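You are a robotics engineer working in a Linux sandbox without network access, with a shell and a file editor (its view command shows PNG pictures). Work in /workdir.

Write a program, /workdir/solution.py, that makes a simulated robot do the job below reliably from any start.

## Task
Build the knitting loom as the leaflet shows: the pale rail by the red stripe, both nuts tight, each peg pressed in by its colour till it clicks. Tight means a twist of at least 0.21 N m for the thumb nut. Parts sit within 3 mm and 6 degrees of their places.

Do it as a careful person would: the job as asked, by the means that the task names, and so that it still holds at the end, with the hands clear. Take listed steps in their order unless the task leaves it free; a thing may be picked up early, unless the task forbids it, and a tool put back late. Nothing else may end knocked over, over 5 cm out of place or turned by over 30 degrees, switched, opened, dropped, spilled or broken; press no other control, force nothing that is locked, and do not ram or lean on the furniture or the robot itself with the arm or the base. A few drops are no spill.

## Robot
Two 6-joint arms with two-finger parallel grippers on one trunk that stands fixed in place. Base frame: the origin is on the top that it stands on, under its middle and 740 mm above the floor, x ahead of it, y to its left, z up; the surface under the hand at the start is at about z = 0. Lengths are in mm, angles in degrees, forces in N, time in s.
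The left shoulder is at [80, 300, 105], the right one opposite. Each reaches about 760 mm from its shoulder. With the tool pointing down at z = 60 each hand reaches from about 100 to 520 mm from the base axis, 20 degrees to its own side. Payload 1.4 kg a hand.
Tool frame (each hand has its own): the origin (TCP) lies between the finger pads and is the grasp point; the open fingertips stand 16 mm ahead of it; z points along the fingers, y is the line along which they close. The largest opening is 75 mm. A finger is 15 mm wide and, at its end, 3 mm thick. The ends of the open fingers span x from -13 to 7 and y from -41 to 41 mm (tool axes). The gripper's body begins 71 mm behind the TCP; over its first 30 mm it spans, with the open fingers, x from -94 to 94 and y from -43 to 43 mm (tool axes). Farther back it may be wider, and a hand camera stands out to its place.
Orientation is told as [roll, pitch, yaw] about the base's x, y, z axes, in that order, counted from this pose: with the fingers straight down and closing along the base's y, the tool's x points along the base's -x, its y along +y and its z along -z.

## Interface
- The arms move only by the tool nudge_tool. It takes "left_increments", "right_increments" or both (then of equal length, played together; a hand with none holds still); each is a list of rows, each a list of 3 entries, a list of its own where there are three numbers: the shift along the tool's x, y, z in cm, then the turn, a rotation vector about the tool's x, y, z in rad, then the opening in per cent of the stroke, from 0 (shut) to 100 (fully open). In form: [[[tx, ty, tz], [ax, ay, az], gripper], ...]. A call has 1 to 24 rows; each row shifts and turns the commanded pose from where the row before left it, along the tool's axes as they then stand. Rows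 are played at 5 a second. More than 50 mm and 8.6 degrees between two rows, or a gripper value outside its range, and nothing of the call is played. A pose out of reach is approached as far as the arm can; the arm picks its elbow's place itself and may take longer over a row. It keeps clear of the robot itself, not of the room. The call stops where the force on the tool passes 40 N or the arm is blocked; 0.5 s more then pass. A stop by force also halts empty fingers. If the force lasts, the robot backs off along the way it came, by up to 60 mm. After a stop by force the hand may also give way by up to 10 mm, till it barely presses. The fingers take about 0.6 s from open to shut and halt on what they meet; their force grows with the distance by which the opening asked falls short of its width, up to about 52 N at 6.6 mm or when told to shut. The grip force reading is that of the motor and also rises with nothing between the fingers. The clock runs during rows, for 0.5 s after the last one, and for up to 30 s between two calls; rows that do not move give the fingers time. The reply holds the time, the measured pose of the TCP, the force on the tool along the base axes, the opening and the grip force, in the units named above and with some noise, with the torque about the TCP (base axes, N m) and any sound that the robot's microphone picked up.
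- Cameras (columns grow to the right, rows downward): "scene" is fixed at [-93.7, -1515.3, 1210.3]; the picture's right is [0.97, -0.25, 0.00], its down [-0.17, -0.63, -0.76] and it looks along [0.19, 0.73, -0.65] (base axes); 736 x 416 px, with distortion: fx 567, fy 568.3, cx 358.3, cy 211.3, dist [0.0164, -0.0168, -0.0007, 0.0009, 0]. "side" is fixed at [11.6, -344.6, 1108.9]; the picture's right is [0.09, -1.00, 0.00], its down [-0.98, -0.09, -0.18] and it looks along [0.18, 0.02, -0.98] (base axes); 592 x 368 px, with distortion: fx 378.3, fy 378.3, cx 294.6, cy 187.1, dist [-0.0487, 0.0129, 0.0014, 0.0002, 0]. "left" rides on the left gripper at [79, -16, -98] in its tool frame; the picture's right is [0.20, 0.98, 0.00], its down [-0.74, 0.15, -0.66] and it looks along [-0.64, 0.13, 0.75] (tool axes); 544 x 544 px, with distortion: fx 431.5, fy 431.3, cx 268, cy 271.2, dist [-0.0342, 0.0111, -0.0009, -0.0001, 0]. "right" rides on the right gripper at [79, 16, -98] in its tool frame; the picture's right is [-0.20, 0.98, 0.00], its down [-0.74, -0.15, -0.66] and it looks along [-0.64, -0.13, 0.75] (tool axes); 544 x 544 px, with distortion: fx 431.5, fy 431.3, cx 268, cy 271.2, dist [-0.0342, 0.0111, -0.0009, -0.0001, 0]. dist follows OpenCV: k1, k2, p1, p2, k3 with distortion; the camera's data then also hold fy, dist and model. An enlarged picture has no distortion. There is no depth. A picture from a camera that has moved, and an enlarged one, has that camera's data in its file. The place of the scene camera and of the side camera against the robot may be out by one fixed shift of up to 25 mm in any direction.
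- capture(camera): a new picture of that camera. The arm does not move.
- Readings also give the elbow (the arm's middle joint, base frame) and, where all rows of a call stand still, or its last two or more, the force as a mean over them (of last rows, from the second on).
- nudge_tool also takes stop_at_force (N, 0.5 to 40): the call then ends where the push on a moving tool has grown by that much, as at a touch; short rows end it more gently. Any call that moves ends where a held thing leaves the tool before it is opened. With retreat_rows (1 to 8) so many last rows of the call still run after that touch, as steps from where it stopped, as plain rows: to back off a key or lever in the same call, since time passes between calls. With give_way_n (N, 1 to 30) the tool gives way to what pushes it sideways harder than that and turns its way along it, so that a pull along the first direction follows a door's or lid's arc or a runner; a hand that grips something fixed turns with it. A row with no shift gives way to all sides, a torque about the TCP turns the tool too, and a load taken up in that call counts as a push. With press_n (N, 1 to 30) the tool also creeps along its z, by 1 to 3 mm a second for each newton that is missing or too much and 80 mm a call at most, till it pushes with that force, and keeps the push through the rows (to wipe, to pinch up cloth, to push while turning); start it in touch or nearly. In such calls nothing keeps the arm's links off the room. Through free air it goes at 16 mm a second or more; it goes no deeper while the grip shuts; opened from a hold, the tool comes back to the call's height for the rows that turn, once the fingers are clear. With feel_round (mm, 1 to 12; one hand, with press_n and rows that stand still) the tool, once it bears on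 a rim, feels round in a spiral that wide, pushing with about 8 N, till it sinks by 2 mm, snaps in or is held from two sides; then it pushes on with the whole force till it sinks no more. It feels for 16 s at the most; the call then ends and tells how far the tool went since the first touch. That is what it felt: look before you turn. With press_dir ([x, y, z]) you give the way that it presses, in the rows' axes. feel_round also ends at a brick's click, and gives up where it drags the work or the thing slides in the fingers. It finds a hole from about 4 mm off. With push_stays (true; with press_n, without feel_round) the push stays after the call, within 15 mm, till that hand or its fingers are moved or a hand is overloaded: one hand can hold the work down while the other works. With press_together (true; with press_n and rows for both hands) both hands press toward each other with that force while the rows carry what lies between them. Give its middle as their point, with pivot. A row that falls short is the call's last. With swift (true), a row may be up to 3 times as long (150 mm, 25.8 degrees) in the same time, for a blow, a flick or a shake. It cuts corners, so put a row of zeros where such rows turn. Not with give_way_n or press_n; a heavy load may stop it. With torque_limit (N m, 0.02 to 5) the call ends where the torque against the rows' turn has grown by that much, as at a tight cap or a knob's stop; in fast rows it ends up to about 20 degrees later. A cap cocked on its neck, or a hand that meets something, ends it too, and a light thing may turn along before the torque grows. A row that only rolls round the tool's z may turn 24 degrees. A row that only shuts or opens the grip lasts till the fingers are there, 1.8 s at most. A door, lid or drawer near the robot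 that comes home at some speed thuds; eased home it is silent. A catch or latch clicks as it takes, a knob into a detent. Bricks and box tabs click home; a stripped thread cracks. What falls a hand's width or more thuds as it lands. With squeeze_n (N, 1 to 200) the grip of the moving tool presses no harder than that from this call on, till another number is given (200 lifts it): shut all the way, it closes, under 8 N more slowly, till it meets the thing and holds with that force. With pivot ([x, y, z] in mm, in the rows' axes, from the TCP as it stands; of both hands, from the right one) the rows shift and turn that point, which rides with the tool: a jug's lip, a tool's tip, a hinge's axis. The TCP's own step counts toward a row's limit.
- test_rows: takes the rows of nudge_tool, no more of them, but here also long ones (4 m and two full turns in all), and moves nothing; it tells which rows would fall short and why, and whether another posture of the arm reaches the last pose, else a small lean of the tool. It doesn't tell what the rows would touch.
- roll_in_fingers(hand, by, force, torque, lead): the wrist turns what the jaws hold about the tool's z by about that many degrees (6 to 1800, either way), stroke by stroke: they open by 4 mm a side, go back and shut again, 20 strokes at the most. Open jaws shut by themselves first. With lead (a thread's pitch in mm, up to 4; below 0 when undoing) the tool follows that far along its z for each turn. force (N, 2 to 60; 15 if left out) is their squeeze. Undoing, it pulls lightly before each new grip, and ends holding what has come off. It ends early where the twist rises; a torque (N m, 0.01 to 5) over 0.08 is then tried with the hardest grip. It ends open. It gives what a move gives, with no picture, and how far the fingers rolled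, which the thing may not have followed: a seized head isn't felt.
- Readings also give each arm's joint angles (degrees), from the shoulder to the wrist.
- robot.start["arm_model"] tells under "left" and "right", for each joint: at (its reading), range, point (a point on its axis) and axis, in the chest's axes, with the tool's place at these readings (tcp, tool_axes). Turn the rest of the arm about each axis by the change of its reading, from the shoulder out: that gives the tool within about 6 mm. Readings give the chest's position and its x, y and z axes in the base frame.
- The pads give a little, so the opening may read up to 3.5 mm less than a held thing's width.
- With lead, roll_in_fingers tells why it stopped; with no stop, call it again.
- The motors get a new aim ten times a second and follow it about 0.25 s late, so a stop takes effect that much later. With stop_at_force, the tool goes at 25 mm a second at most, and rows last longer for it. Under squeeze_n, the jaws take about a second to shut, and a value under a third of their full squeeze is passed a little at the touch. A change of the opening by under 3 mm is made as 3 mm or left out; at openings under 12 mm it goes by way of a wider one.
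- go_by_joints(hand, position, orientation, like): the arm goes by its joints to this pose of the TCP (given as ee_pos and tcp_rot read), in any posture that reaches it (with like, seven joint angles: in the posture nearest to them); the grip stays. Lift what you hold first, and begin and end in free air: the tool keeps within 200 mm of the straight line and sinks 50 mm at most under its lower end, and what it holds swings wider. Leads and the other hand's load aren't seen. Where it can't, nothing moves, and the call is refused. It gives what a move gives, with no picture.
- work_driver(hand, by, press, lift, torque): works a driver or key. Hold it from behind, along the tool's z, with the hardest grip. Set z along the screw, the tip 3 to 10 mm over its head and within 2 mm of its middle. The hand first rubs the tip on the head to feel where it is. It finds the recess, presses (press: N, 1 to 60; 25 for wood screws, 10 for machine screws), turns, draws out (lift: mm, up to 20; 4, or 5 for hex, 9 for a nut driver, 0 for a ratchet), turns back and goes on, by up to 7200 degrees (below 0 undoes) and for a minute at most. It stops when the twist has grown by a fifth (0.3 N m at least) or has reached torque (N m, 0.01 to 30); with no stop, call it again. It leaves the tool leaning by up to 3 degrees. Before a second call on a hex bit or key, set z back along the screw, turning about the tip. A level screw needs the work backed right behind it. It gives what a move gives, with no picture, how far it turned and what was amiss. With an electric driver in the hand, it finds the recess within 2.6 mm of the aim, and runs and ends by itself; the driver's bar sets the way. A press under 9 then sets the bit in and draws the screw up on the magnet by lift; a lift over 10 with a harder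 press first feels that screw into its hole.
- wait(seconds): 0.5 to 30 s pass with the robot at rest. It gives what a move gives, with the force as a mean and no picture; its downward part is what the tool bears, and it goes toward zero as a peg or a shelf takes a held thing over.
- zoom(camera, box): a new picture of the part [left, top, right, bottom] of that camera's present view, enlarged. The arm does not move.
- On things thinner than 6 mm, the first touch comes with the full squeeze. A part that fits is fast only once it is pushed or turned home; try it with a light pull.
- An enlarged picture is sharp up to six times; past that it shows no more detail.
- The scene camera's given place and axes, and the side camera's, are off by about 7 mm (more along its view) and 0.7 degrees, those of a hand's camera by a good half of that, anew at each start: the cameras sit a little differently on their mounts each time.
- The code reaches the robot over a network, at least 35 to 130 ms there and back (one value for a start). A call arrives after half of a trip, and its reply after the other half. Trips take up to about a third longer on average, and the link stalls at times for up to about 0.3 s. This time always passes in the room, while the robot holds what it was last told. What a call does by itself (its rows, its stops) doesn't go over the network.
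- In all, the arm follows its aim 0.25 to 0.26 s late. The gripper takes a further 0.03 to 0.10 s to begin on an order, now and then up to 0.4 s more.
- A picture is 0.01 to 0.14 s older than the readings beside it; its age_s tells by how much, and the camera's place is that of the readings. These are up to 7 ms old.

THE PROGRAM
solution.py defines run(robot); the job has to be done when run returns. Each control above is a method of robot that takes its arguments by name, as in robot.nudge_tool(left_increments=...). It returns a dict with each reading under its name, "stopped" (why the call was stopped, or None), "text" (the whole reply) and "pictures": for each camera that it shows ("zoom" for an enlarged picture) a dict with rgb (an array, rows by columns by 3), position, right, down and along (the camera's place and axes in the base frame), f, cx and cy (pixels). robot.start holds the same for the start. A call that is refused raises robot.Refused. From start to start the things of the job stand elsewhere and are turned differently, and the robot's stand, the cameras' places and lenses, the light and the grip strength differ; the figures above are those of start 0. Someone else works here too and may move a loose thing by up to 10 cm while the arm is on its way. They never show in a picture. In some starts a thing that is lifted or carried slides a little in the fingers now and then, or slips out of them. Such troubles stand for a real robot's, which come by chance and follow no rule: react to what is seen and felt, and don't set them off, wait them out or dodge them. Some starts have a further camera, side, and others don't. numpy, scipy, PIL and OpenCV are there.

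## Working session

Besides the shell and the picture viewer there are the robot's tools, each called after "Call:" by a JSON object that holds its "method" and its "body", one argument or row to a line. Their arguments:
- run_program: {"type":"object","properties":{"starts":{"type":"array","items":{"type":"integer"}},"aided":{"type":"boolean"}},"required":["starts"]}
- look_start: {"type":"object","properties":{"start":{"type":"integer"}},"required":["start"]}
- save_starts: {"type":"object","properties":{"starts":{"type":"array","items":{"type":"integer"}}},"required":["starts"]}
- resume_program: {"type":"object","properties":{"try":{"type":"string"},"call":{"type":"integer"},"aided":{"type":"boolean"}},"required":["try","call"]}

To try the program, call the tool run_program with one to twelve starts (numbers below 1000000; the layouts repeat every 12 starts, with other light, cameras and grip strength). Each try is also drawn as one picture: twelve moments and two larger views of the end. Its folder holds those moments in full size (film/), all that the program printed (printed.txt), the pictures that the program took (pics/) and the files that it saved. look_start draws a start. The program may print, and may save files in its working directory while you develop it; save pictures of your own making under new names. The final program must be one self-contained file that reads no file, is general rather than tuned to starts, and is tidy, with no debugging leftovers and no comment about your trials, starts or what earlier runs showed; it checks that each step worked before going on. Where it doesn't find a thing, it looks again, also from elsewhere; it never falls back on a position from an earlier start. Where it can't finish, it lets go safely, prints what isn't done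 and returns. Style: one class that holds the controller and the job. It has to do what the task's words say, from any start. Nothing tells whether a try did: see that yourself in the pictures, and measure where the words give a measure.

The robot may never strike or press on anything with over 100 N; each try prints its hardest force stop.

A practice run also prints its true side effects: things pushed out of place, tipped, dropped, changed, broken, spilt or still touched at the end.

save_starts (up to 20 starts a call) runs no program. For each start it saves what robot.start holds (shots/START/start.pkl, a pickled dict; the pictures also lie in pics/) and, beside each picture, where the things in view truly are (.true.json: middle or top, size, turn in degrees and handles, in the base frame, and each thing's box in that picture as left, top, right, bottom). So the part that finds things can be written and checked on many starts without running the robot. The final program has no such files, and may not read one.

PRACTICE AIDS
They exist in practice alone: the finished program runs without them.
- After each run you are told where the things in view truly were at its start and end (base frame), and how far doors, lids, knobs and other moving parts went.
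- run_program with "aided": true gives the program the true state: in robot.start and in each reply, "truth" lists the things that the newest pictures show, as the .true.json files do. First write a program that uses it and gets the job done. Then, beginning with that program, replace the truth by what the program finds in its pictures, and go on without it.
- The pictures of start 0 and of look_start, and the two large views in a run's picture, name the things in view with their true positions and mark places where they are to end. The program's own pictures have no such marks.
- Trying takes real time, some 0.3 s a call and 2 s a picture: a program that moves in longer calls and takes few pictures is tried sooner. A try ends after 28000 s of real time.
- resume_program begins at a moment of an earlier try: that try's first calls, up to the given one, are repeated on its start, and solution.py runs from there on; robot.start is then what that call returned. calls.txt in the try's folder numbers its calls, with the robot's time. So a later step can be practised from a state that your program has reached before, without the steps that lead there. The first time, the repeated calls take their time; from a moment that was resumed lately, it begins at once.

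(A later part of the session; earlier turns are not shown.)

```bash
cd /workdir && cat src/f_job.py; cat mk.sh; ls dev
```

```text
    # ------------------------------------------------------------ handling parts

    def confirm(self, item, close):
        """Makes sure that a part still lies where it did; if it doesn't, finds it and calls for a new plan."""
        marks = np.outer((0, 50), EX if item.kind in SLABS else EZ)
        before = place(item.pose, marks)
        self.look()
        seen = item.seen
        if close or not seen:
            self.look(close=middle_of(item))
        seen = seen or item.seen
        if not seen:
            item.missed += 1
            if item.parent is not self.table and item.parent.seen:
                self.tie(item, self.table, item.pose, ON_TABLE)
            self.rise(20)
            self.find(item)
        if abs(place(item.pose, marks) - before).max() > 7:
            item.tried = []
            raise RuntimeError(f"a {item.kind} part has moved")
        if not seen:
            raise RuntimeError(f"a {item.kind} part doesn't show from close by")

    def find(self, item):
        if not self.search(item.kind, lambda: item.seen, middle_of(item)):
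            self.forget(item)

    def check_hold(self, close=None):
        """Looks how the held part sits in the fingers."""
        for doubt in (spread(0.2, 0.2, 0.4, 0.2), spread(3, 3, 5, 2), spread(7, 5, 14, 4)):
            self.loosen(self.held, lever(self.held.pose[:3, 3] - place(self.hand.pose, EZ * GRIP_DEPTH)) @ doubt)
            self.look(close=close)
            if self.held.seen:
                return
        raise RuntimeError("the held part doesn't show in the fingers")

    def slant(self):
        """By how many degrees the held part's top is tipped forward from the line of the fingers."""
        return heading_of(-self.held.local[[2, 0], 2])

    def well_held(self):
        """Whether the held part can be built in from the way that it sits in the fingers."""
        item, spot = self.held, EZ * (PEG_HEAD if self.held.kind in PEGS else NUT_GRIP)
        off_pads = norm(place(item.local, spot) - EZ * GRIP_DEPTH)
        if item.kind in PEGS:
            return -10 < self.slant() < 98 and off_pads < 6
        return item.local[2, 2] < -0.99 and (item.kind in SLABS or off_pads < 3.5)

    def grasp(self, choice):
        item, grip = choice.item, choice.grip
        if item is None:
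            raise RuntimeError("the fingers can't get at a part")
        note('pick', item.kind, middle_of(item), choice.risk, grip)  # DEV
        item.tried.append(grip)
        self.opening = grip.opening if self.hindrance([hand_on(item, grip, HOVER)], STROKE) else STROKE
        self.travel(hand_on(item, grip, HOVER))
        self.confirm(item, close=True)
        self.set_fingers(grip.opening)
        above = 28 if item.kind in RAILS else 22
        self.line(hand_on(item, grip, above))
        self.settle(hand_on(item, grip, above), tolerance=1.2)
        self.confirm(item, close=False)
        self.creep(hand_on(item, grip, above - 6))
        free = self.push
        self.creep(hand_on(item, grip, 4))
        if self.push < free + 8:
            self.line(hand_on(item, grip), 20)
        note('at grip', twist_between(hand_on(item, grip), self.hand.pose) * DEG, self.reply['right_force'])  # DEV
        if self.push > free + 8 and (self.hand.pose - hand_on(item, grip))[2, 3] > 3:
            raise RuntimeError(f"the fingers met something beside a {item.kind} part")
        self.set_fingers(0)
        if abs(self.width - grip.width + 0.8) > 3:
            raise RuntimeError(f"the fingers missed a {item.kind} part")
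        self.held, self.mishaps, item.tried = item, 0, []
        spot = place(item.pose, grip.spot)
        self.tie(item, self.hand, level(spot, grip.skew) @ shifted(item.pose, -spot), spread(1.5, 0.7, 2, 3))

    def pick(self, choice):
        self.grasp(choice)
        self.line(self.hand_at(self.aim) @ pose(at=-30 * EZ))
        self.check_hold()
        note('held', self.width, place(choice.item.local, choice.grip.spot), choice.item.local[:3, 2])  # DEV

    def let_go(self, parent, frame, doubt, seat=None):
        """Opens the fingers; the part that they held now rests on parent."""
        item = self.held
        self.set_fingers(min(self.width + 12, STROKE))
        self.held = None
        self.tie(item, parent, frame, doubt, seat)

    def withdraw(self):
        self.line(self.hand_at(self.aim) @ pose(at=-32 * EZ))
        self.look()

    def put_down(self):
        hand, item = self.best_resting_place(), self.held
        note('put down', hand[:3, 3])  # DEV
        self.travel(shifted(hand, 25 * EZ))
        self.line(shifted(hand, 8 * EZ))
        self.creep(shifted(hand, 4 * EZ))
        self.creep(hand)
        self.let_go(self.table, resting(item.kind, item.pose), LAID)
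        self.withdraw()

    def stand_peg_up(self):
        """Swivels the held peg between the fingertips from lying to hanging, against the edge of a rail."""
        lane, peg = self.best_lane(), self.held
        self.travel(self.swivel_way(lane)[0])
        self.check_hold()
        way, head = self.swivel_way(lane), place(peg.local, EZ * PEG_HEAD)
        note('swivel', lane[:3, 3], head, peg.local[:3, 2])  # DEV
        self.line(way[1])
        self.set_fingers(0, 8)
        for hand in way[2:]:
            self.line(hand, 40)
            note(' sw', twist_between(hand, self.hand.pose) * DEG, self.width, self.reply['right_force'])  # DEV
        self.set_fingers(0)
        self.tie(peg, self.hand, pose(at=place(self.hand.pose, head) - EZ * PEG_HEAD),
                 lever(-EZ * PEG_HEAD) @ spread(1.5, 1, 5, 0))
        self.check_hold()
        note('swivelled', self.width, place(peg.local, EZ * PEG_HEAD), peg.local[:3, 2])  # DEV

    def hand_over(self, goal, height):
        """The hand's pose that holds its part this far above the goal."""
        return shifted(goal.parent.pose @ goal.local, EZ * height) @ inverse(self.held.local)

    def height_over(self, goal):
        return (self.held.pose - goal.parent.pose @ goal.local)[2, 3]

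    def thread_on(self, step, goal):
        """Lowers the held part from close above its pins or its hole, and tells whether they took."""
        self.check_hold(close=self.held.pose[:3, 3])
        self.settle(self.hand_over(goal, step.entry + 7), self.held.local[:3, 3], 0.9)
        for above in (4, 1.2):
            self.creep(self.hand_over(goal, step.entry + above))
        free = self.push
        for depth in (2.2, 4.5):
            if self.push < free + 5:
                self.line(self.hand_over(goal, step.entry - depth), 15)
                note('in', step.kind, self.off(goal), self.push - free)  # DEV
        return self.height_over(goal) < step.entry - 2 - 0.7 * (step.kind == "nut")

    def clicked(self):
        return self.heard.rfind("snap") > self.heard.rfind("pop")

    def press_home(self, goal):
        """Pushes the held peg down, with its head kept over the hole, till it clicks."""
        aside = np.zeros(3)
        for height in np.arange(self.height_over(goal) - 2, -16, -1.5):
            astray = place(self.held.pose - goal.parent.pose @ goal.local, EZ * PEG_HEAD) * (1, 1, 0)
            aside -= np.clip(0.7 * astray, -2, 2)
            self.line(shifted(self.hand_over(goal, height), aside), 20)
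            note('  press', height, self.off(goal), aside @ self.hand.pose[:3, :3], self.push)  # DEV
            if self.clicked() or self.push > PRESS_LIMIT:
                break

    def seat(self, step, parent):
        """Sets the held part on its pins, on its stud or into its hole; further tries spiral outward."""
        item, goal = self.held, self.best_seating(step, parent)
        self.travel(self.hand_over(goal, step.entry + 22))
        self.confirm(self.all_of("stand")[0], close=False)
        if not item.seen:
            self.check_hold()
        centred = goal.local
        for attempt in range(12):
            goal.local = shifted(centred, turn_about(EZ, 137.5 * attempt)[0] * 0.55 * np.sqrt(max(attempt - 1, 0)))
            note('attempt', attempt, (goal.parent.pose @ (goal.local - centred))[:3, 3] @ self.hand.pose[:3, :2])  # DEV
            self.line(self.hand_over(goal, step.entry + 8), 40)
            self.settle(self.hand_over(goal, step.entry + 8), item.local[:3, 3], 2)
            self.check_hold()
            if not self.well_held():
                raise RuntimeError(f"the {step.name} has slid in the fingers")
            if self.thread_on(step, goal):
                break
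        else:
            raise RuntimeError(f"the {step.name} doesn't go into its place")
        if step.kind == "nut":
            try:
                self.turn_nut(item, self.roll_at(item), SWEEP, 1)
            finally:
                self.leave(step, goal)
        else:
            self.push_down(step, goal)

    def leave(self, step, goal):
        seat = pose(goal.local[:3, :3], (*step.seat, step.height + max(self.height_over(goal), 0)))
        self.let_go(goal.parent, goal.parent.pose @ seat, spread(0.4, 1.2, 0.5 + (step.kind in PEGS), 0.3), step.seat)

    def push_down(self, step, goal):
        """Pushes the held part all the way into its place, lets go and checks that it is home."""
        item, self.heard = self.held, ""
        with suppress(RuntimeError):
            if step.kind in PEGS:
                self.press_home(goal)
            else:
                self.line(self.hand_over(goal, -1.5), 25)
                note('down', self.off(goal), self.push)  # DEV
        self.relax()
        if not self.clicked() and self.height_over(goal) > 2:
            self.check_hold()
        if self.height_over(goal) > (step.entry - 3 if step.kind in PEGS else 4):
            raise RuntimeError(f"the {step.name} has missed its place")
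        self.leave(step, goal)
        self.withdraw()
        item.fast = self.clicked() if step.kind in PEGS else self.sits(item, step)
        note('left', step.kind, item.fast, item.seen, twist_between(goal.local, item.local) * DEG)  # DEV

    def sits(self, item, step):
        """Whether the last view showed the part upright in its place."""
        return bool(item.seen) and norm(item.local[:3, 3] - (*step.seat, step.height)) < 2.5 and item.local[2, 2] > 0.997

    def push_again(self, item, step):
        """Takes a new grip on a part that is in its place but not home."""
        goal = goal_of(step, item.parent, heading_of(item.local[:3, 0]))
        self.grasp(self.best_grip([item], self.obstacles(), direct=True))
        self.push_down(step, goal)
        item.fast = item.fast or self.sits(item, step)

    # ------------------------------------------------------------ nuts

    def roll_at(self, nut):
        """How far the hand is turned clockwise from facing away from the arm's foot."""
        return wrapped(heading_of(nut.pose[:3, 3] - self.arm.points[0]) - heading_of(-self.hand_at(self.aim)[:3, 0]))

    def hand_round(self, nut, roll, sunk=0.0):
        bearing = heading_of(nut.pose[:3, 3] - self.arm.points[0])
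        return pose(facing(bearing - roll), nut.pose[:3, 3] + EZ * (NUT_GRIP + GRIP_DEPTH - sunk))

    def turn_nut(self, nut, start, end, push=0):
        """Turns the hand about the stud and gives the twist that the wrist then reports."""
        path = [self.aim]
        for roll in np.linspace(start, end, 2 + int(abs(end - start) / 20))[1:]:
            path.append(self.reach(self.hand_round(nut, roll, push + PITCH * (roll + SWEEP) / 360), path[-1]))
        self.lead = np.zeros(6)
        self.play(path[1:] + path[-1:], swift=True)
        return self.reply["right_torque"][2]

    def straddle(self, nut):
        """Brings the open fingers down on both sides of a nut on its stud."""
        self.opening = NUT_OPENING
        self.travel(self.hand_round(nut, 0, -35))
        self.confirm(nut.parent, close=False)
        self.settle(self.hand_round(nut, 0, -20), tolerance=1.2)
        self.line(self.hand_round(nut, 0), 30)

    def tighten(self, nut, step):
        """Runs the nut down in quick strokes, then turns it on by feel until it is tight."""
        if norm(self.hand.pose[:3, 3] - self.hand_round(nut, 0)[:3, 3]) > 12:
            self.straddle(nut)
        idle, twists = [], [0, 0]
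        for _ in range(24):
            self.turn_nut(nut, self.roll_at(nut), -SWEEP)
            self.look(close=middle_of(nut))
            gap = nut.local[2, 3] - step.height
            note('nut', nut.seen, nut.local[:3, 3], twist_between(self.hand_round(nut, -SWEEP), self.hand.pose) * DEG)  # DEV
            quick = gap > PITCH and nut.seen and max(twists) < 0.12
            if norm(self.hand.pose[:3, 3] - self.hand_round(nut, -SWEEP)[:3, 3]) > 2 or not quick:
                self.settle(self.hand_round(nut, -SWEEP), tolerance=1.2)
            self.set_fingers(0, 20 if quick else 200)
            if self.width < 20:
                self.lose(nut)
                raise RuntimeError(f"the {step.name} has come off its stud")
            if quick:
                idle.append(self.turn_nut(nut, -SWEEP, SWEEP))
            else:
                nut.fast = self.feel_tight(nut, min(np.median(idle or [0.1]), 0.2), twists) and abs(gap) < 3
            self.set_fingers(NUT_OPENING)
            sunk = shifted(nut.pose, -EZ * np.clip(gap, 0, PITCH * SWEEP / 180))
            self.tie(nut, nut.parent, sunk, spread(0.2, 0.5, 0.3, 0), nut.seat)
            if nut.fast:
                break
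        self.withdraw()

    def feel_tight(self, nut, idle, twists):
        """One slow stroke, in steps that shrink as the twists grow. Tells whether the nut got tight."""
        roll, first = -SWEEP, len(twists)
        while roll < SWEEP:
            stride = np.clip(50 * (TIGHT - twists[-1]), 1.5, 15 if max(twists[:first]) < 0.1 else 5)
            twists.append(self.turn_nut(nut, roll, min(roll + stride, SWEEP)) - idle)
            roll += stride
            if min(twists[-2:]) > TIGHT or sum(twist > 0.85 * TIGHT for twist in twists[first:]) > 7:
                break
        note('twists', idle, np.array(twists[first:]))  # DEV
        self.turn_nut(nut, self.roll_at(nut), self.roll_at(nut) - 2.5)
        return np.mean(twists[-3:]) > 0.85 * TIGHT

    # ------------------------------------------------------------ the job

    def parent_of(self, step):
        if not self.all_of(step.on) and not self.search(step.on, lambda: self.all_of(step.on), self.hand.pose[:3, 3]):
            raise RuntimeError(f"the {step.on} is nowhere to be seen")
        return self.all_of(step.on)[0]

    def part_in(self, step):
        """The part that sits in this step's place, if any."""
        return next((item for item in self.all_of(step.kind)
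                     if item.seat == step.seat and item.parent.kind == step.on), None)

    def loose(self, *kinds):
        return [item for item in self.all_of(*kinds) if item.parent.kind in ("table", "holder")]

    def advance(self, step):
        """Does the next thing that this step needs."""
        parent, item = self.parent_of(step), self.part_in(step)
        if self.held and (self.held.kind != step.kind or self.mishaps > 2 or not self.well_held()):
            self.put_down()
        elif self.held and self.slant() > 22:
            self.stand_peg_up()
        elif self.held:
            self.seat(step, parent)
        elif item and step.kind == "nut":
            self.tighten(item, step)
        elif item:
            self.push_again(item, step)
        elif self.loose(step.kind):
            self.pick(self.best_pick(step.kind))
        elif not self.search(step.kind, lambda: self.loose(step.kind), parent.pose[:3, 3]):
            raise RuntimeError(f"the {step.name} is nowhere to be seen")

    def lose(self, item):
        """The part has fallen, and should lie somewhere below where it was."""
        self.tie(item, self.table, resting(item.kind, item.pose), ON_TABLE)
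        item.missed = 1

    def recover(self):
        """Gets the hand clear after something went wrong, and looks for what it may have lost."""
        self.play([self.aim] * 3)
        lost = self.held if self.width < 8 else None
        self.mishaps += 1
        if lost:
            self.held = None
            self.lose(lost)
        if not self.held:
            self.set_fingers(self.opening or min(self.width + 12, STROKE))
        self.rise(35)
        if lost:
            self.opening = STROKE
            self.find(lost)

    def done(self, step):
        return bool(self.part_in(step) and self.part_in(step).fast)

    def persist(self, action, achieved, tries=24):
        """Repeats an action until its aim is achieved, and recovers from whatever goes wrong on the way."""
        troubled = False
        for _ in range(tries):
            if achieved() and not troubled:
                break
            note('=='); self.snap()  # DEV
            try:
                (self.recover if troubled else action)()
                troubled = False
            except (RuntimeError, self.robot.Refused) as trouble:
                note('TROUBLE', trouble)  # DEV
                troubled, self.trouble = True, trouble
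        return achieved()

    def retire(self):
        """Lays down what the hand still holds and takes it clear of the work."""
        if self.held:
            self.put_down()
        self.travel(self.hand_at(HOME))

    def build(self):
        self.persist(self.survey, lambda: self.things, 4)
        for step in leaflet():
            note('STEP', step.name)  # DEV
            if not self.persist(lambda: self.advance(step), lambda: self.done(step)):
                break
        self.persist(self.retire, lambda: not self.held and norm(self.joints - HOME) < 10, 8)
        undone = [step.name for step in leaflet() if not self.done(step)]
        print(f"Not done: {', '.join(undone)}. The last trouble: {self.trouble}." if undone else "The loom is built.")


def run(robot):
    LoomBuilder(robot).build()
#!/bin/bash
cd /workdir
python3 - "$@" <<'P'
import sys,glob
parts=[open(f).read().rstrip('\n') for f in sorted(glob.glob('src/*.py'))]
s=parts[0]
for p in parts[1:]: s+=('\n\n' if p.startswith(' ') else '\n\n\n')+p
s+='\n'
if len(sys.argv)>1: s+=open('dev/harness.py').read()+''.join(open(f'dev/{n}.py').read() for n in sys.argv[1:])
else: s=''.join(l for l in s.splitlines(True) if not l.rstrip().endswith('# DEV'))
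compile(s,'solution.py','exec');open('solution.py','w').write(s)
P
006_start14.fit
006_start14.pk
006_start2.fit
006_start2.pk
ana.py
ba1.py
ba2.py
ba3.py
ba4.py
base.py
col.py
dims.py
drop.py
drop2.py
drops.py
e1.py
e2.py
e3.py
e4.py
e5.py
e6.py
ed.py
full.py
harness.py
off.py
res.py
sh.py
slips.py
st.py
t1.py
t10.py
t11.py
t12.py
t13.py
t14.py
t15.py
t16.py
t17.py
t18.py
t19.py
t2.py
t20.py
t21.py
t22.py
t23.py
t24.py
t25.py
t26.py
t27.py
t28.py
t29.py
t3.py
t4.py
t5.py
t6.py
t7.py
t8.py
t9.py
top.py
tr.py
world0.pk
world1.pk
world10.pk
world11.pk
world26.pk
world3.pk
world4.pk
world5.pk
world6.pk
world7.pk
world8.pk
world9.pk
x0.py
x1.py
x10.py
x2.py
x3.py
x4.py
x5.py
x6.py
x7.py
x8.py
x9.py
```

```bash
cd /workdir && cat dev/harness.py dev/full.py dev/drop2.py dev/off.py dev/t27.py dev/ed.py; cat tb.sh nt.sh ov.sh res.sh
```

```text
import pickle as _pk, os as _os, time as _tm, traceback as _tb
np.set_printoptions(precision=2, suppress=True, linewidth=200)
_LOG = open('notes.txt', 'w'); _ST = Record(n=0, t=0.0, v=0, log=[], last=None)
def note(*a):
    print(f'[{_ST.n} t{_ST.t:.0f}]', *[round(float(x), 2) if isinstance(x, (float, np.floating)) else x for x in a], file=_LOG, flush=True)
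def _extra(r):
    return [l for l in r['text'].split('\n') if not l.startswith(('left_', 'right_', 'chest', 't:', 'right joints allow', 'stops so far'))]
class _Robot:
    def __init__(s, r): s._r = r; s.start = r.start; s.Refused = r.Refused
    def __getattr__(s, n):
        def f(**k):
            try: r = getattr(s._r, n)(**k)
            finally: _ST.n += 1
            _ST.t = r.get('t', _ST.t); _ST.last = r
            if n not in ('capture', 'zoom', 'test_rows') and _extra(r): note('!!', n, _extra(r))
            _ST.log.append((n, k, {**r, 'pictures': {c: {a: b for a, b in p.items() if a != 'rgb'} for c, p in r.get('pictures', {}).items()}}))
            return r
        return f
def _draw(w):
    im = np.clip(w.rgb[..., ::-1] * 255, 0, 255).astype(np.uint8).copy(); T = []
    for k, f, C, nt in getattr(w, 'fits', []):
        if f.count:
            U = project(Record(camera=C, f=w.f, centre=w.centre), f.points)
            for u, g in zip(U, f.good): cv2.circle(im, (int(u[0] * 8), int(u[1] * 8)), 6, ((255, 200, 0) if nt else (0, 255, 0)) if g else (255, 0, 255), -1, cv2.LINE_AA, 3)
            T.append((f'{k[:2]}{f.count}/{f.share:.2f}', np.array(im.shape[1::-1]) - U.mean(0)))
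    im = im[::-1, ::-1].copy()
    for t, u in T:
        for c, th in (((0, 0, 0), 3), ((0, 255, 255), 1)): cv2.putText(im, t, (int(u[0]) - 30, int(u[1]) + 22), 0, .42, c, th)
    return im
def _record(self, view):
    _os.makedirs('ov', exist_ok=True); _ST.v += 1
    cv2.imwrite(f'ov_{_ST.n:04d}_{_ST.v:03d}.jpg', _draw(view)); view.fits = []
def _trace(self, view, item, sighting, nt=''):
    view.__dict__.setdefault('fits', []).append((item.kind, sighting, view.camera.copy(), nt))
def _snap(self):
    _pk.dump({k: v for k, v in self.__dict__.items() if k not in ('robot', 'shot', 'reply', 'trouble')}, open(f'state_{_ST.n:04d}.pk', 'wb'))
LoomBuilder.record, LoomBuilder.trace, LoomBuilder.snap = _record, _trace, _snap
def _off(self, goal):
    G = goal.parent.pose @ goal.local; A = unit(self.hand.pose[:2, :2].T); d = (self.held.pose - G)[:3, 3]
    return np.r_[A @ d[:2], d[2], 57.3 * A @ (self.held.pose - G)[:2, 2]]
LoomBuilder.off = _off
def truth(*words):
    return [(t['name'][:8], t['centre'], t['yaw'], t['tilt']) for t in (_ST.last.get('truth') or []) if any(w in t['name'] for w in words)]
def run(robot):
    t0 = _tm.process_time()
    try: main(_Robot(robot))
    except Exception: note(_tb.format_exc()); print(_tb.format_exc()[-700:])
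    finally: note('cpu', _tm.process_time() - t0); _pk.dump(_ST.log, open('log.pkl', 'wb'))
def resumed(robot, run, n):
    L = LoomBuilder.__new__(LoomBuilder); L.__dict__ = _pk.load(open(f'/workdir/runs/{run}/state_{n:04d}.pk', 'rb')); L.robot = robot; _ST.n = n
    for t in L.things: t.shape = SHAPES[t.kind]; t.__dict__.setdefault('tried', [])
    if not hasattr(L, 'lens'):
        p = _pk.load(open(f"/workdir/shots/{run.split('start')[1]}/start.pkl", 'rb'))['pictures']['right']; L.lens = Record(f=p['f'], centre=(p['cx'], p['cy']), size=(544, 544))
    L.__dict__.setdefault('mishaps', 0); L.__dict__.setdefault('searches', 0); L.trouble = None; L.lens.size = np.array(L.lens.size)
    L.read(robot.wait(seconds=0.5)); return L
DEG = np.array([1, 1, 1, 57.3, 57.3, 57.3])
def main(robot):
    LoomBuilder(robot).build()
def main(robot):
    L = LoomBuilder(robot); dice = np.random.default_rng(int(abs(robot.start['right_ee_pos'][2]) * 10) + int(robot.start['left_ee_pos'][2] * 1000))
    play0, pick0, armed = LoomBuilder.play, LoomBuilder.pick, [False]; was = set()
    steps = list(leaflet())[:6]; full = list(leaflet()); fl = finished_loom
    def pick(self, choice):
        if choice.item is not None and tipped(choice.item): was.add(choice.item.kind in RAILS)
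        pick0(self, choice); k = choice.item.kind
        armed[0] = (k in RAILS) not in was and dice.random() < (0.6 if k in RAILS else 0.7 if k == 'nut' else 0)
    def play(self, path, **k):
        if not (armed[0] and self.held): return play0(self, path, **k)
        armed[0] = False; n = min(int(dice.integers(2, 10)), len(path) - 2); part = path[:n + 2]; rows = self.rows_for(part)
        for r in rows[n:]: r[2] = min(100, (self.width + 6) / .75)
        self.read(robot.nudge_tool(right_increments=rows)); self.aim, self.sent = part[-1], self.command_for(part[-1])
        play0(self, [self.aim] * 3); note('DROP', self.held.kind, n, self.hand.pose[:3, 3])
        raise RuntimeError('test drop ' + self.held.kind)
    LoomBuilder.play, LoomBuilder.pick = play, pick
    d0 = LoomBuilder.done; LoomBuilder.done = lambda s, step: step.kind in PEGS or d0(s, step)
    p0 = LoomBuilder.persist; LoomBuilder.persist = lambda s, a, b, tries=30: p0(s, a, lambda: b() or s.searches > 2, tries) and s.searches <= 2
    L.build()
import os
os.environ['OMP_NUM_THREADS']='1';os.environ['OPENBLAS_NUM_THREADS']='1'
import sys,time,pickle,glob,json
sys.path.insert(0,'/workdir')
from mont import mont
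exec(''.join(open(f).read()+'\n' for f in sorted(glob.glob('/workdir/src/*.py'))))
os.makedirs('/tmp/off',exist_ok=True);os.chdir('/tmp/off')
exec(open('/workdir/dev/harness.py').read())
cv2.setNumThreads(1)
def R(run): return glob.glob(f'/workdir/runs/{run}')[0]
def loadlog(run):
    log=pickle.load(open(R(run)+'/log.pkl','rb'))
    files=sorted([f for f in glob.glob(R(run)+'/pics/*.png') if not os.path.basename(f).startswith('000_')],key=lambda f:int(os.path.basename(f).split('_')[0]));i=0
    for n,k,r in log:
        for p in r['pictures'].values(): p['file']=files[i] if i<len(files) else None;i+=1
    return log
def state(run,n):
    L=LoomBuilder.__new__(LoomBuilder);L.__dict__=pickle.load(open(R(run)+f'/state_{n:04d}.pk','rb'))
    for t in L.things: t.shape=SHAPES[t.kind];t.__dict__.setdefault('tried',[])
    L.searches=0;L.lens.size=np.array(L.lens.size);L.hindrance=lambda *a:0
    return L
def viewat(L,log,n,read=True):
    p=dict(list(log[n-1][2]['pictures'].values())[0]);p['rgb']=cv2.imread(p['file'])[...,::-1].copy()
    w=developed(p,L.grey);w.reply=[r for _,_,r in log[:n] if 'right_ee_pos' in r][-1]
    if read: L.read(w.reply)
    w.camera=L.camera.pose;return w
def show(ims,cols=3,size=None,name='a'): mont(ims,f'/workdir/v/{name}.png',cols,size)
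# replay looks from a state: RUN:state:nviews:kind[:lose]
exec(open('/workdir/dev/off.py').read())
ims=[];note=lambda *a:a[0]=='TWIN' and print('   ',*[round(float(x),2) if isinstance(x,float) else x for x in a])
for a in sys.argv[1:]:
    run,n0,k,kind=a.split(':')[:4];n0=int(n0);log=loadlog(run);L=state(run,n0);c=0
    if L.held: lost=L.held;L.held=None;L.read(log[n0][2]);L.lose(lost)
    for n in range(n0+1,n0+200):
        if log[n-1][0] in('capture','zoom'):
            t0=time.time();w=viewat(L,log,n);t1=time.time();L.study(w);c+=1
            print(run[-3:],n,log[n-1][0],f'{t1-t0:.2f} {time.time()-t1:.1f}s',[(t.seen,middle_of(t).round().tolist(),round(heading_of(t.pose[:3,0])),round(np.degrees(np.arccos(t.pose[2,2])))) for t in L.all_of(kind)],'/'.join(f'{f.count}:{f.share:.2f}' for kk,f,_,_ in w.fits if kk==kind and f.count))
            ims.append(_draw(w))
            if c>=int(k): break
show(ims,4,450)
def sub(f,*pairs):
    p=f'/workdir/src/{f}.py' if '/' not in f else f;s=open(p).read()
    for a,b in zip(pairs[::2],pairs[1::2]):
        if isinstance(a,tuple):
            i=s.index(a[0]);j=s.index(a[1],i+1) if a[1] else len(s);s=s[:i]+b+s[j:]
        else:
            assert s.count(a)==1,(f,a,s.count(a));s=s.replace(a,b)
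    open(p,'w').write(s)
#!/bin/bash
for d in runs/$1_start*; do echo "# ${d#runs/}"; grep -E "TROUBLE|left \w+ False|Traceback" $d/notes.txt | sed -E 's/stopped in row [0-9]+ \(right hand\): //; s/; the commanded.*//; s/\(the readings.*//; s/ t[0-9]+\]//; s/TROUBLE //; s/ \[.*//' | awk '{n=substr($1,2); $1=""; if($0==p){c++} else {if(p!="")printf "%s%s x%d; ",f,p,c; p=$0;c=1;f=n}} END{if(p!="")printf "%s%s x%d\n",f,p,c}'; done
#!/bin/bash
awk -v a=$2 -v b=$3 '{n=substr($1,2)+0} n>=a&&n<=b' runs/$1/notes.txt | grep -v -E "\] ==" | sed -E 's/ +/ /g; s/ t[0-9]+\]//; s/namespace//; s/np.float64//; s/array//' | cut -c1-${4:-140}
#!/bin/bash
# ov.sh RUN from to [cols size]
f=$(ls runs/$1/ov_*.jpg | awk -v a=$2 -v b=$3 '{split($0,p,"ov_"); n=substr(p[2],1,4)+0} n>=a&&n<=b')
python3 mont.py v/a.png ${4:-3} ${5:-500} $f
#!/bin/bash
# res.sh RUN CALL [number of steps]
cat > /workdir/dev/res.py <<P
def main(robot):
    L = resumed(robot, '$1', $2); LoomBuilder.survey = lambda s: None
    steps = list(leaflet())[:${3:-16}]; globals()['leaflet'] = lambda: iter(steps)
    L.build()
P
/workdir/mk.sh res
```

```bash
cd /workdir && ./tb.sh 031 | cut -c1-220 | head -90
```

```text
# 031_start168
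# 031_start169
58 a pale part has moved x2; 420 the arm fell short of a pose x1
# 031_start170
351 a nut part has moved x1
# 031_start171
# 031_start172
125 the held thing left the tool x1; 1344 a orange part has moved x1
# 031_start173
701 the peg 5 of the dark rail has missed its place x1
# 031_start174
623 a orange part has moved x1; 700 left orange False False x1; 709 a orange part has moved x1
# 031_start175
# 031_start176
131 a dark part has moved x1; 256 the held part doesn't show in the fingers x1; 257 the held thing left the tool x1; 285 a bar part has moved x2; 321 a bar part doesn't show from close by x8
# 031_start177
150 the held thing left the tool x1
# 031_start178
797 the force on the tool passed its limit at 41 N x1
# 031_start179
261 the arm fell short of a pose x2; 504 a nut part has moved x1
```

```bash
cd /workdir && python3 dev/t27.py 031_start176:257:8:bar; ./nt.sh 031_start176 250 330 200 | head -40
```

```text
176 263 capture 0.07 0.3s [(True, [261.0, -69.0, 63.0], 0, 0), (False, [342.0, 12.0, 7.0], -159, 0)] 74:1.00/63:0.08
176 266 capture 0.06 0.2s [(True, [261.0, -69.0, 63.0], 0, 0), (False, [342.0, 12.0, 7.0], -159, 0)] 97:1.00/64:0.30
176 269 capture 0.05 0.4s [(True, [261.0, -69.0, 63.0], 0, 0), (True, [239.0, -99.0, 63.0], -90, 0)] 76:0.97/67:0.37/49:0.67
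176 277 capture 0.05 0.3s [(True, [260.0, -69.0, 63.0], 0, 0), (False, [239.0, -99.0, 63.0], -90, 0)] 110:0.99/112:0.13
176 278 zoom 0.04 0.3s [(True, [260.0, -69.0, 63.0], 0, 0), (False, [239.0, -99.0, 63.0], -90, 0)] 246:1.00/271:0.09
176 282 capture 0.05 0.3s [(None, [260.0, -69.0, 63.0], 0, 0), (None, [239.0, -99.0, 63.0], -90, 0)] 66:0.52
176 285 capture 0.05 0.4s [(True, [260.0, -69.0, 63.0], 0, 0), (True, [239.0, -99.0, 63.0], -90, 0)] 69:0.97/46:0.63/46:0.65
176 295 capture 0.05 0.3s [(True, [260.0, -69.0, 63.0], 0, 0), (False, [239.0, -99.0, 63.0], -90, 0)] 111:1.00/110:0.11
[251 at grip [-1.04 -0.56 -2.35 -0.24 0.17 0.22] [5.1, 4.7, 2.6]
[256 TROUBLE the held part doesn't show in the fingers
[257 !! nudge_tool ['stopped in row 1 (right hand): the held thing left the tool; the commanded pose is now the measured one']
[257 TROUBLE stopped in row 1 (right hand): the held thing left the tool; the commanded pose is now the measured one
[273 pick bar [238.57 -99.03 63. ] 4.33 (spot=([15. , 0. , 9.5]), width=26, opening=40, heading=180, lean=0, skew=0, cant=0, direct=True, cost=1.0)
[285 TROUBLE a bar part has moved
[291 pick bar [238.67 -98.85 63. ] 4.13 (spot=([-15. , 0. , 9.5]), width=26, opening=40, heading=0, lean=0, skew=0, cant=0, direct=True, cost=1.0)
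[303 TROUBLE a bar part has moved
[309 pick bar [238.82 -98.84 62.99] 4.03 (spot=([15. , 0. , 9.5]), width=26, opening=40, heading=180, lean=0, skew=0, cant=0, direct=True, cost=1.0)
[321 TROUBLE a bar part doesn't show from close by
[329 pick bar [238.78 -98.9 62.99] 4.7 (spot=([ 0., 0., 14.]), width=26, opening=40, heading=180, lean=15, skew=0, cant=0, direct=False, cost=0.5)
```

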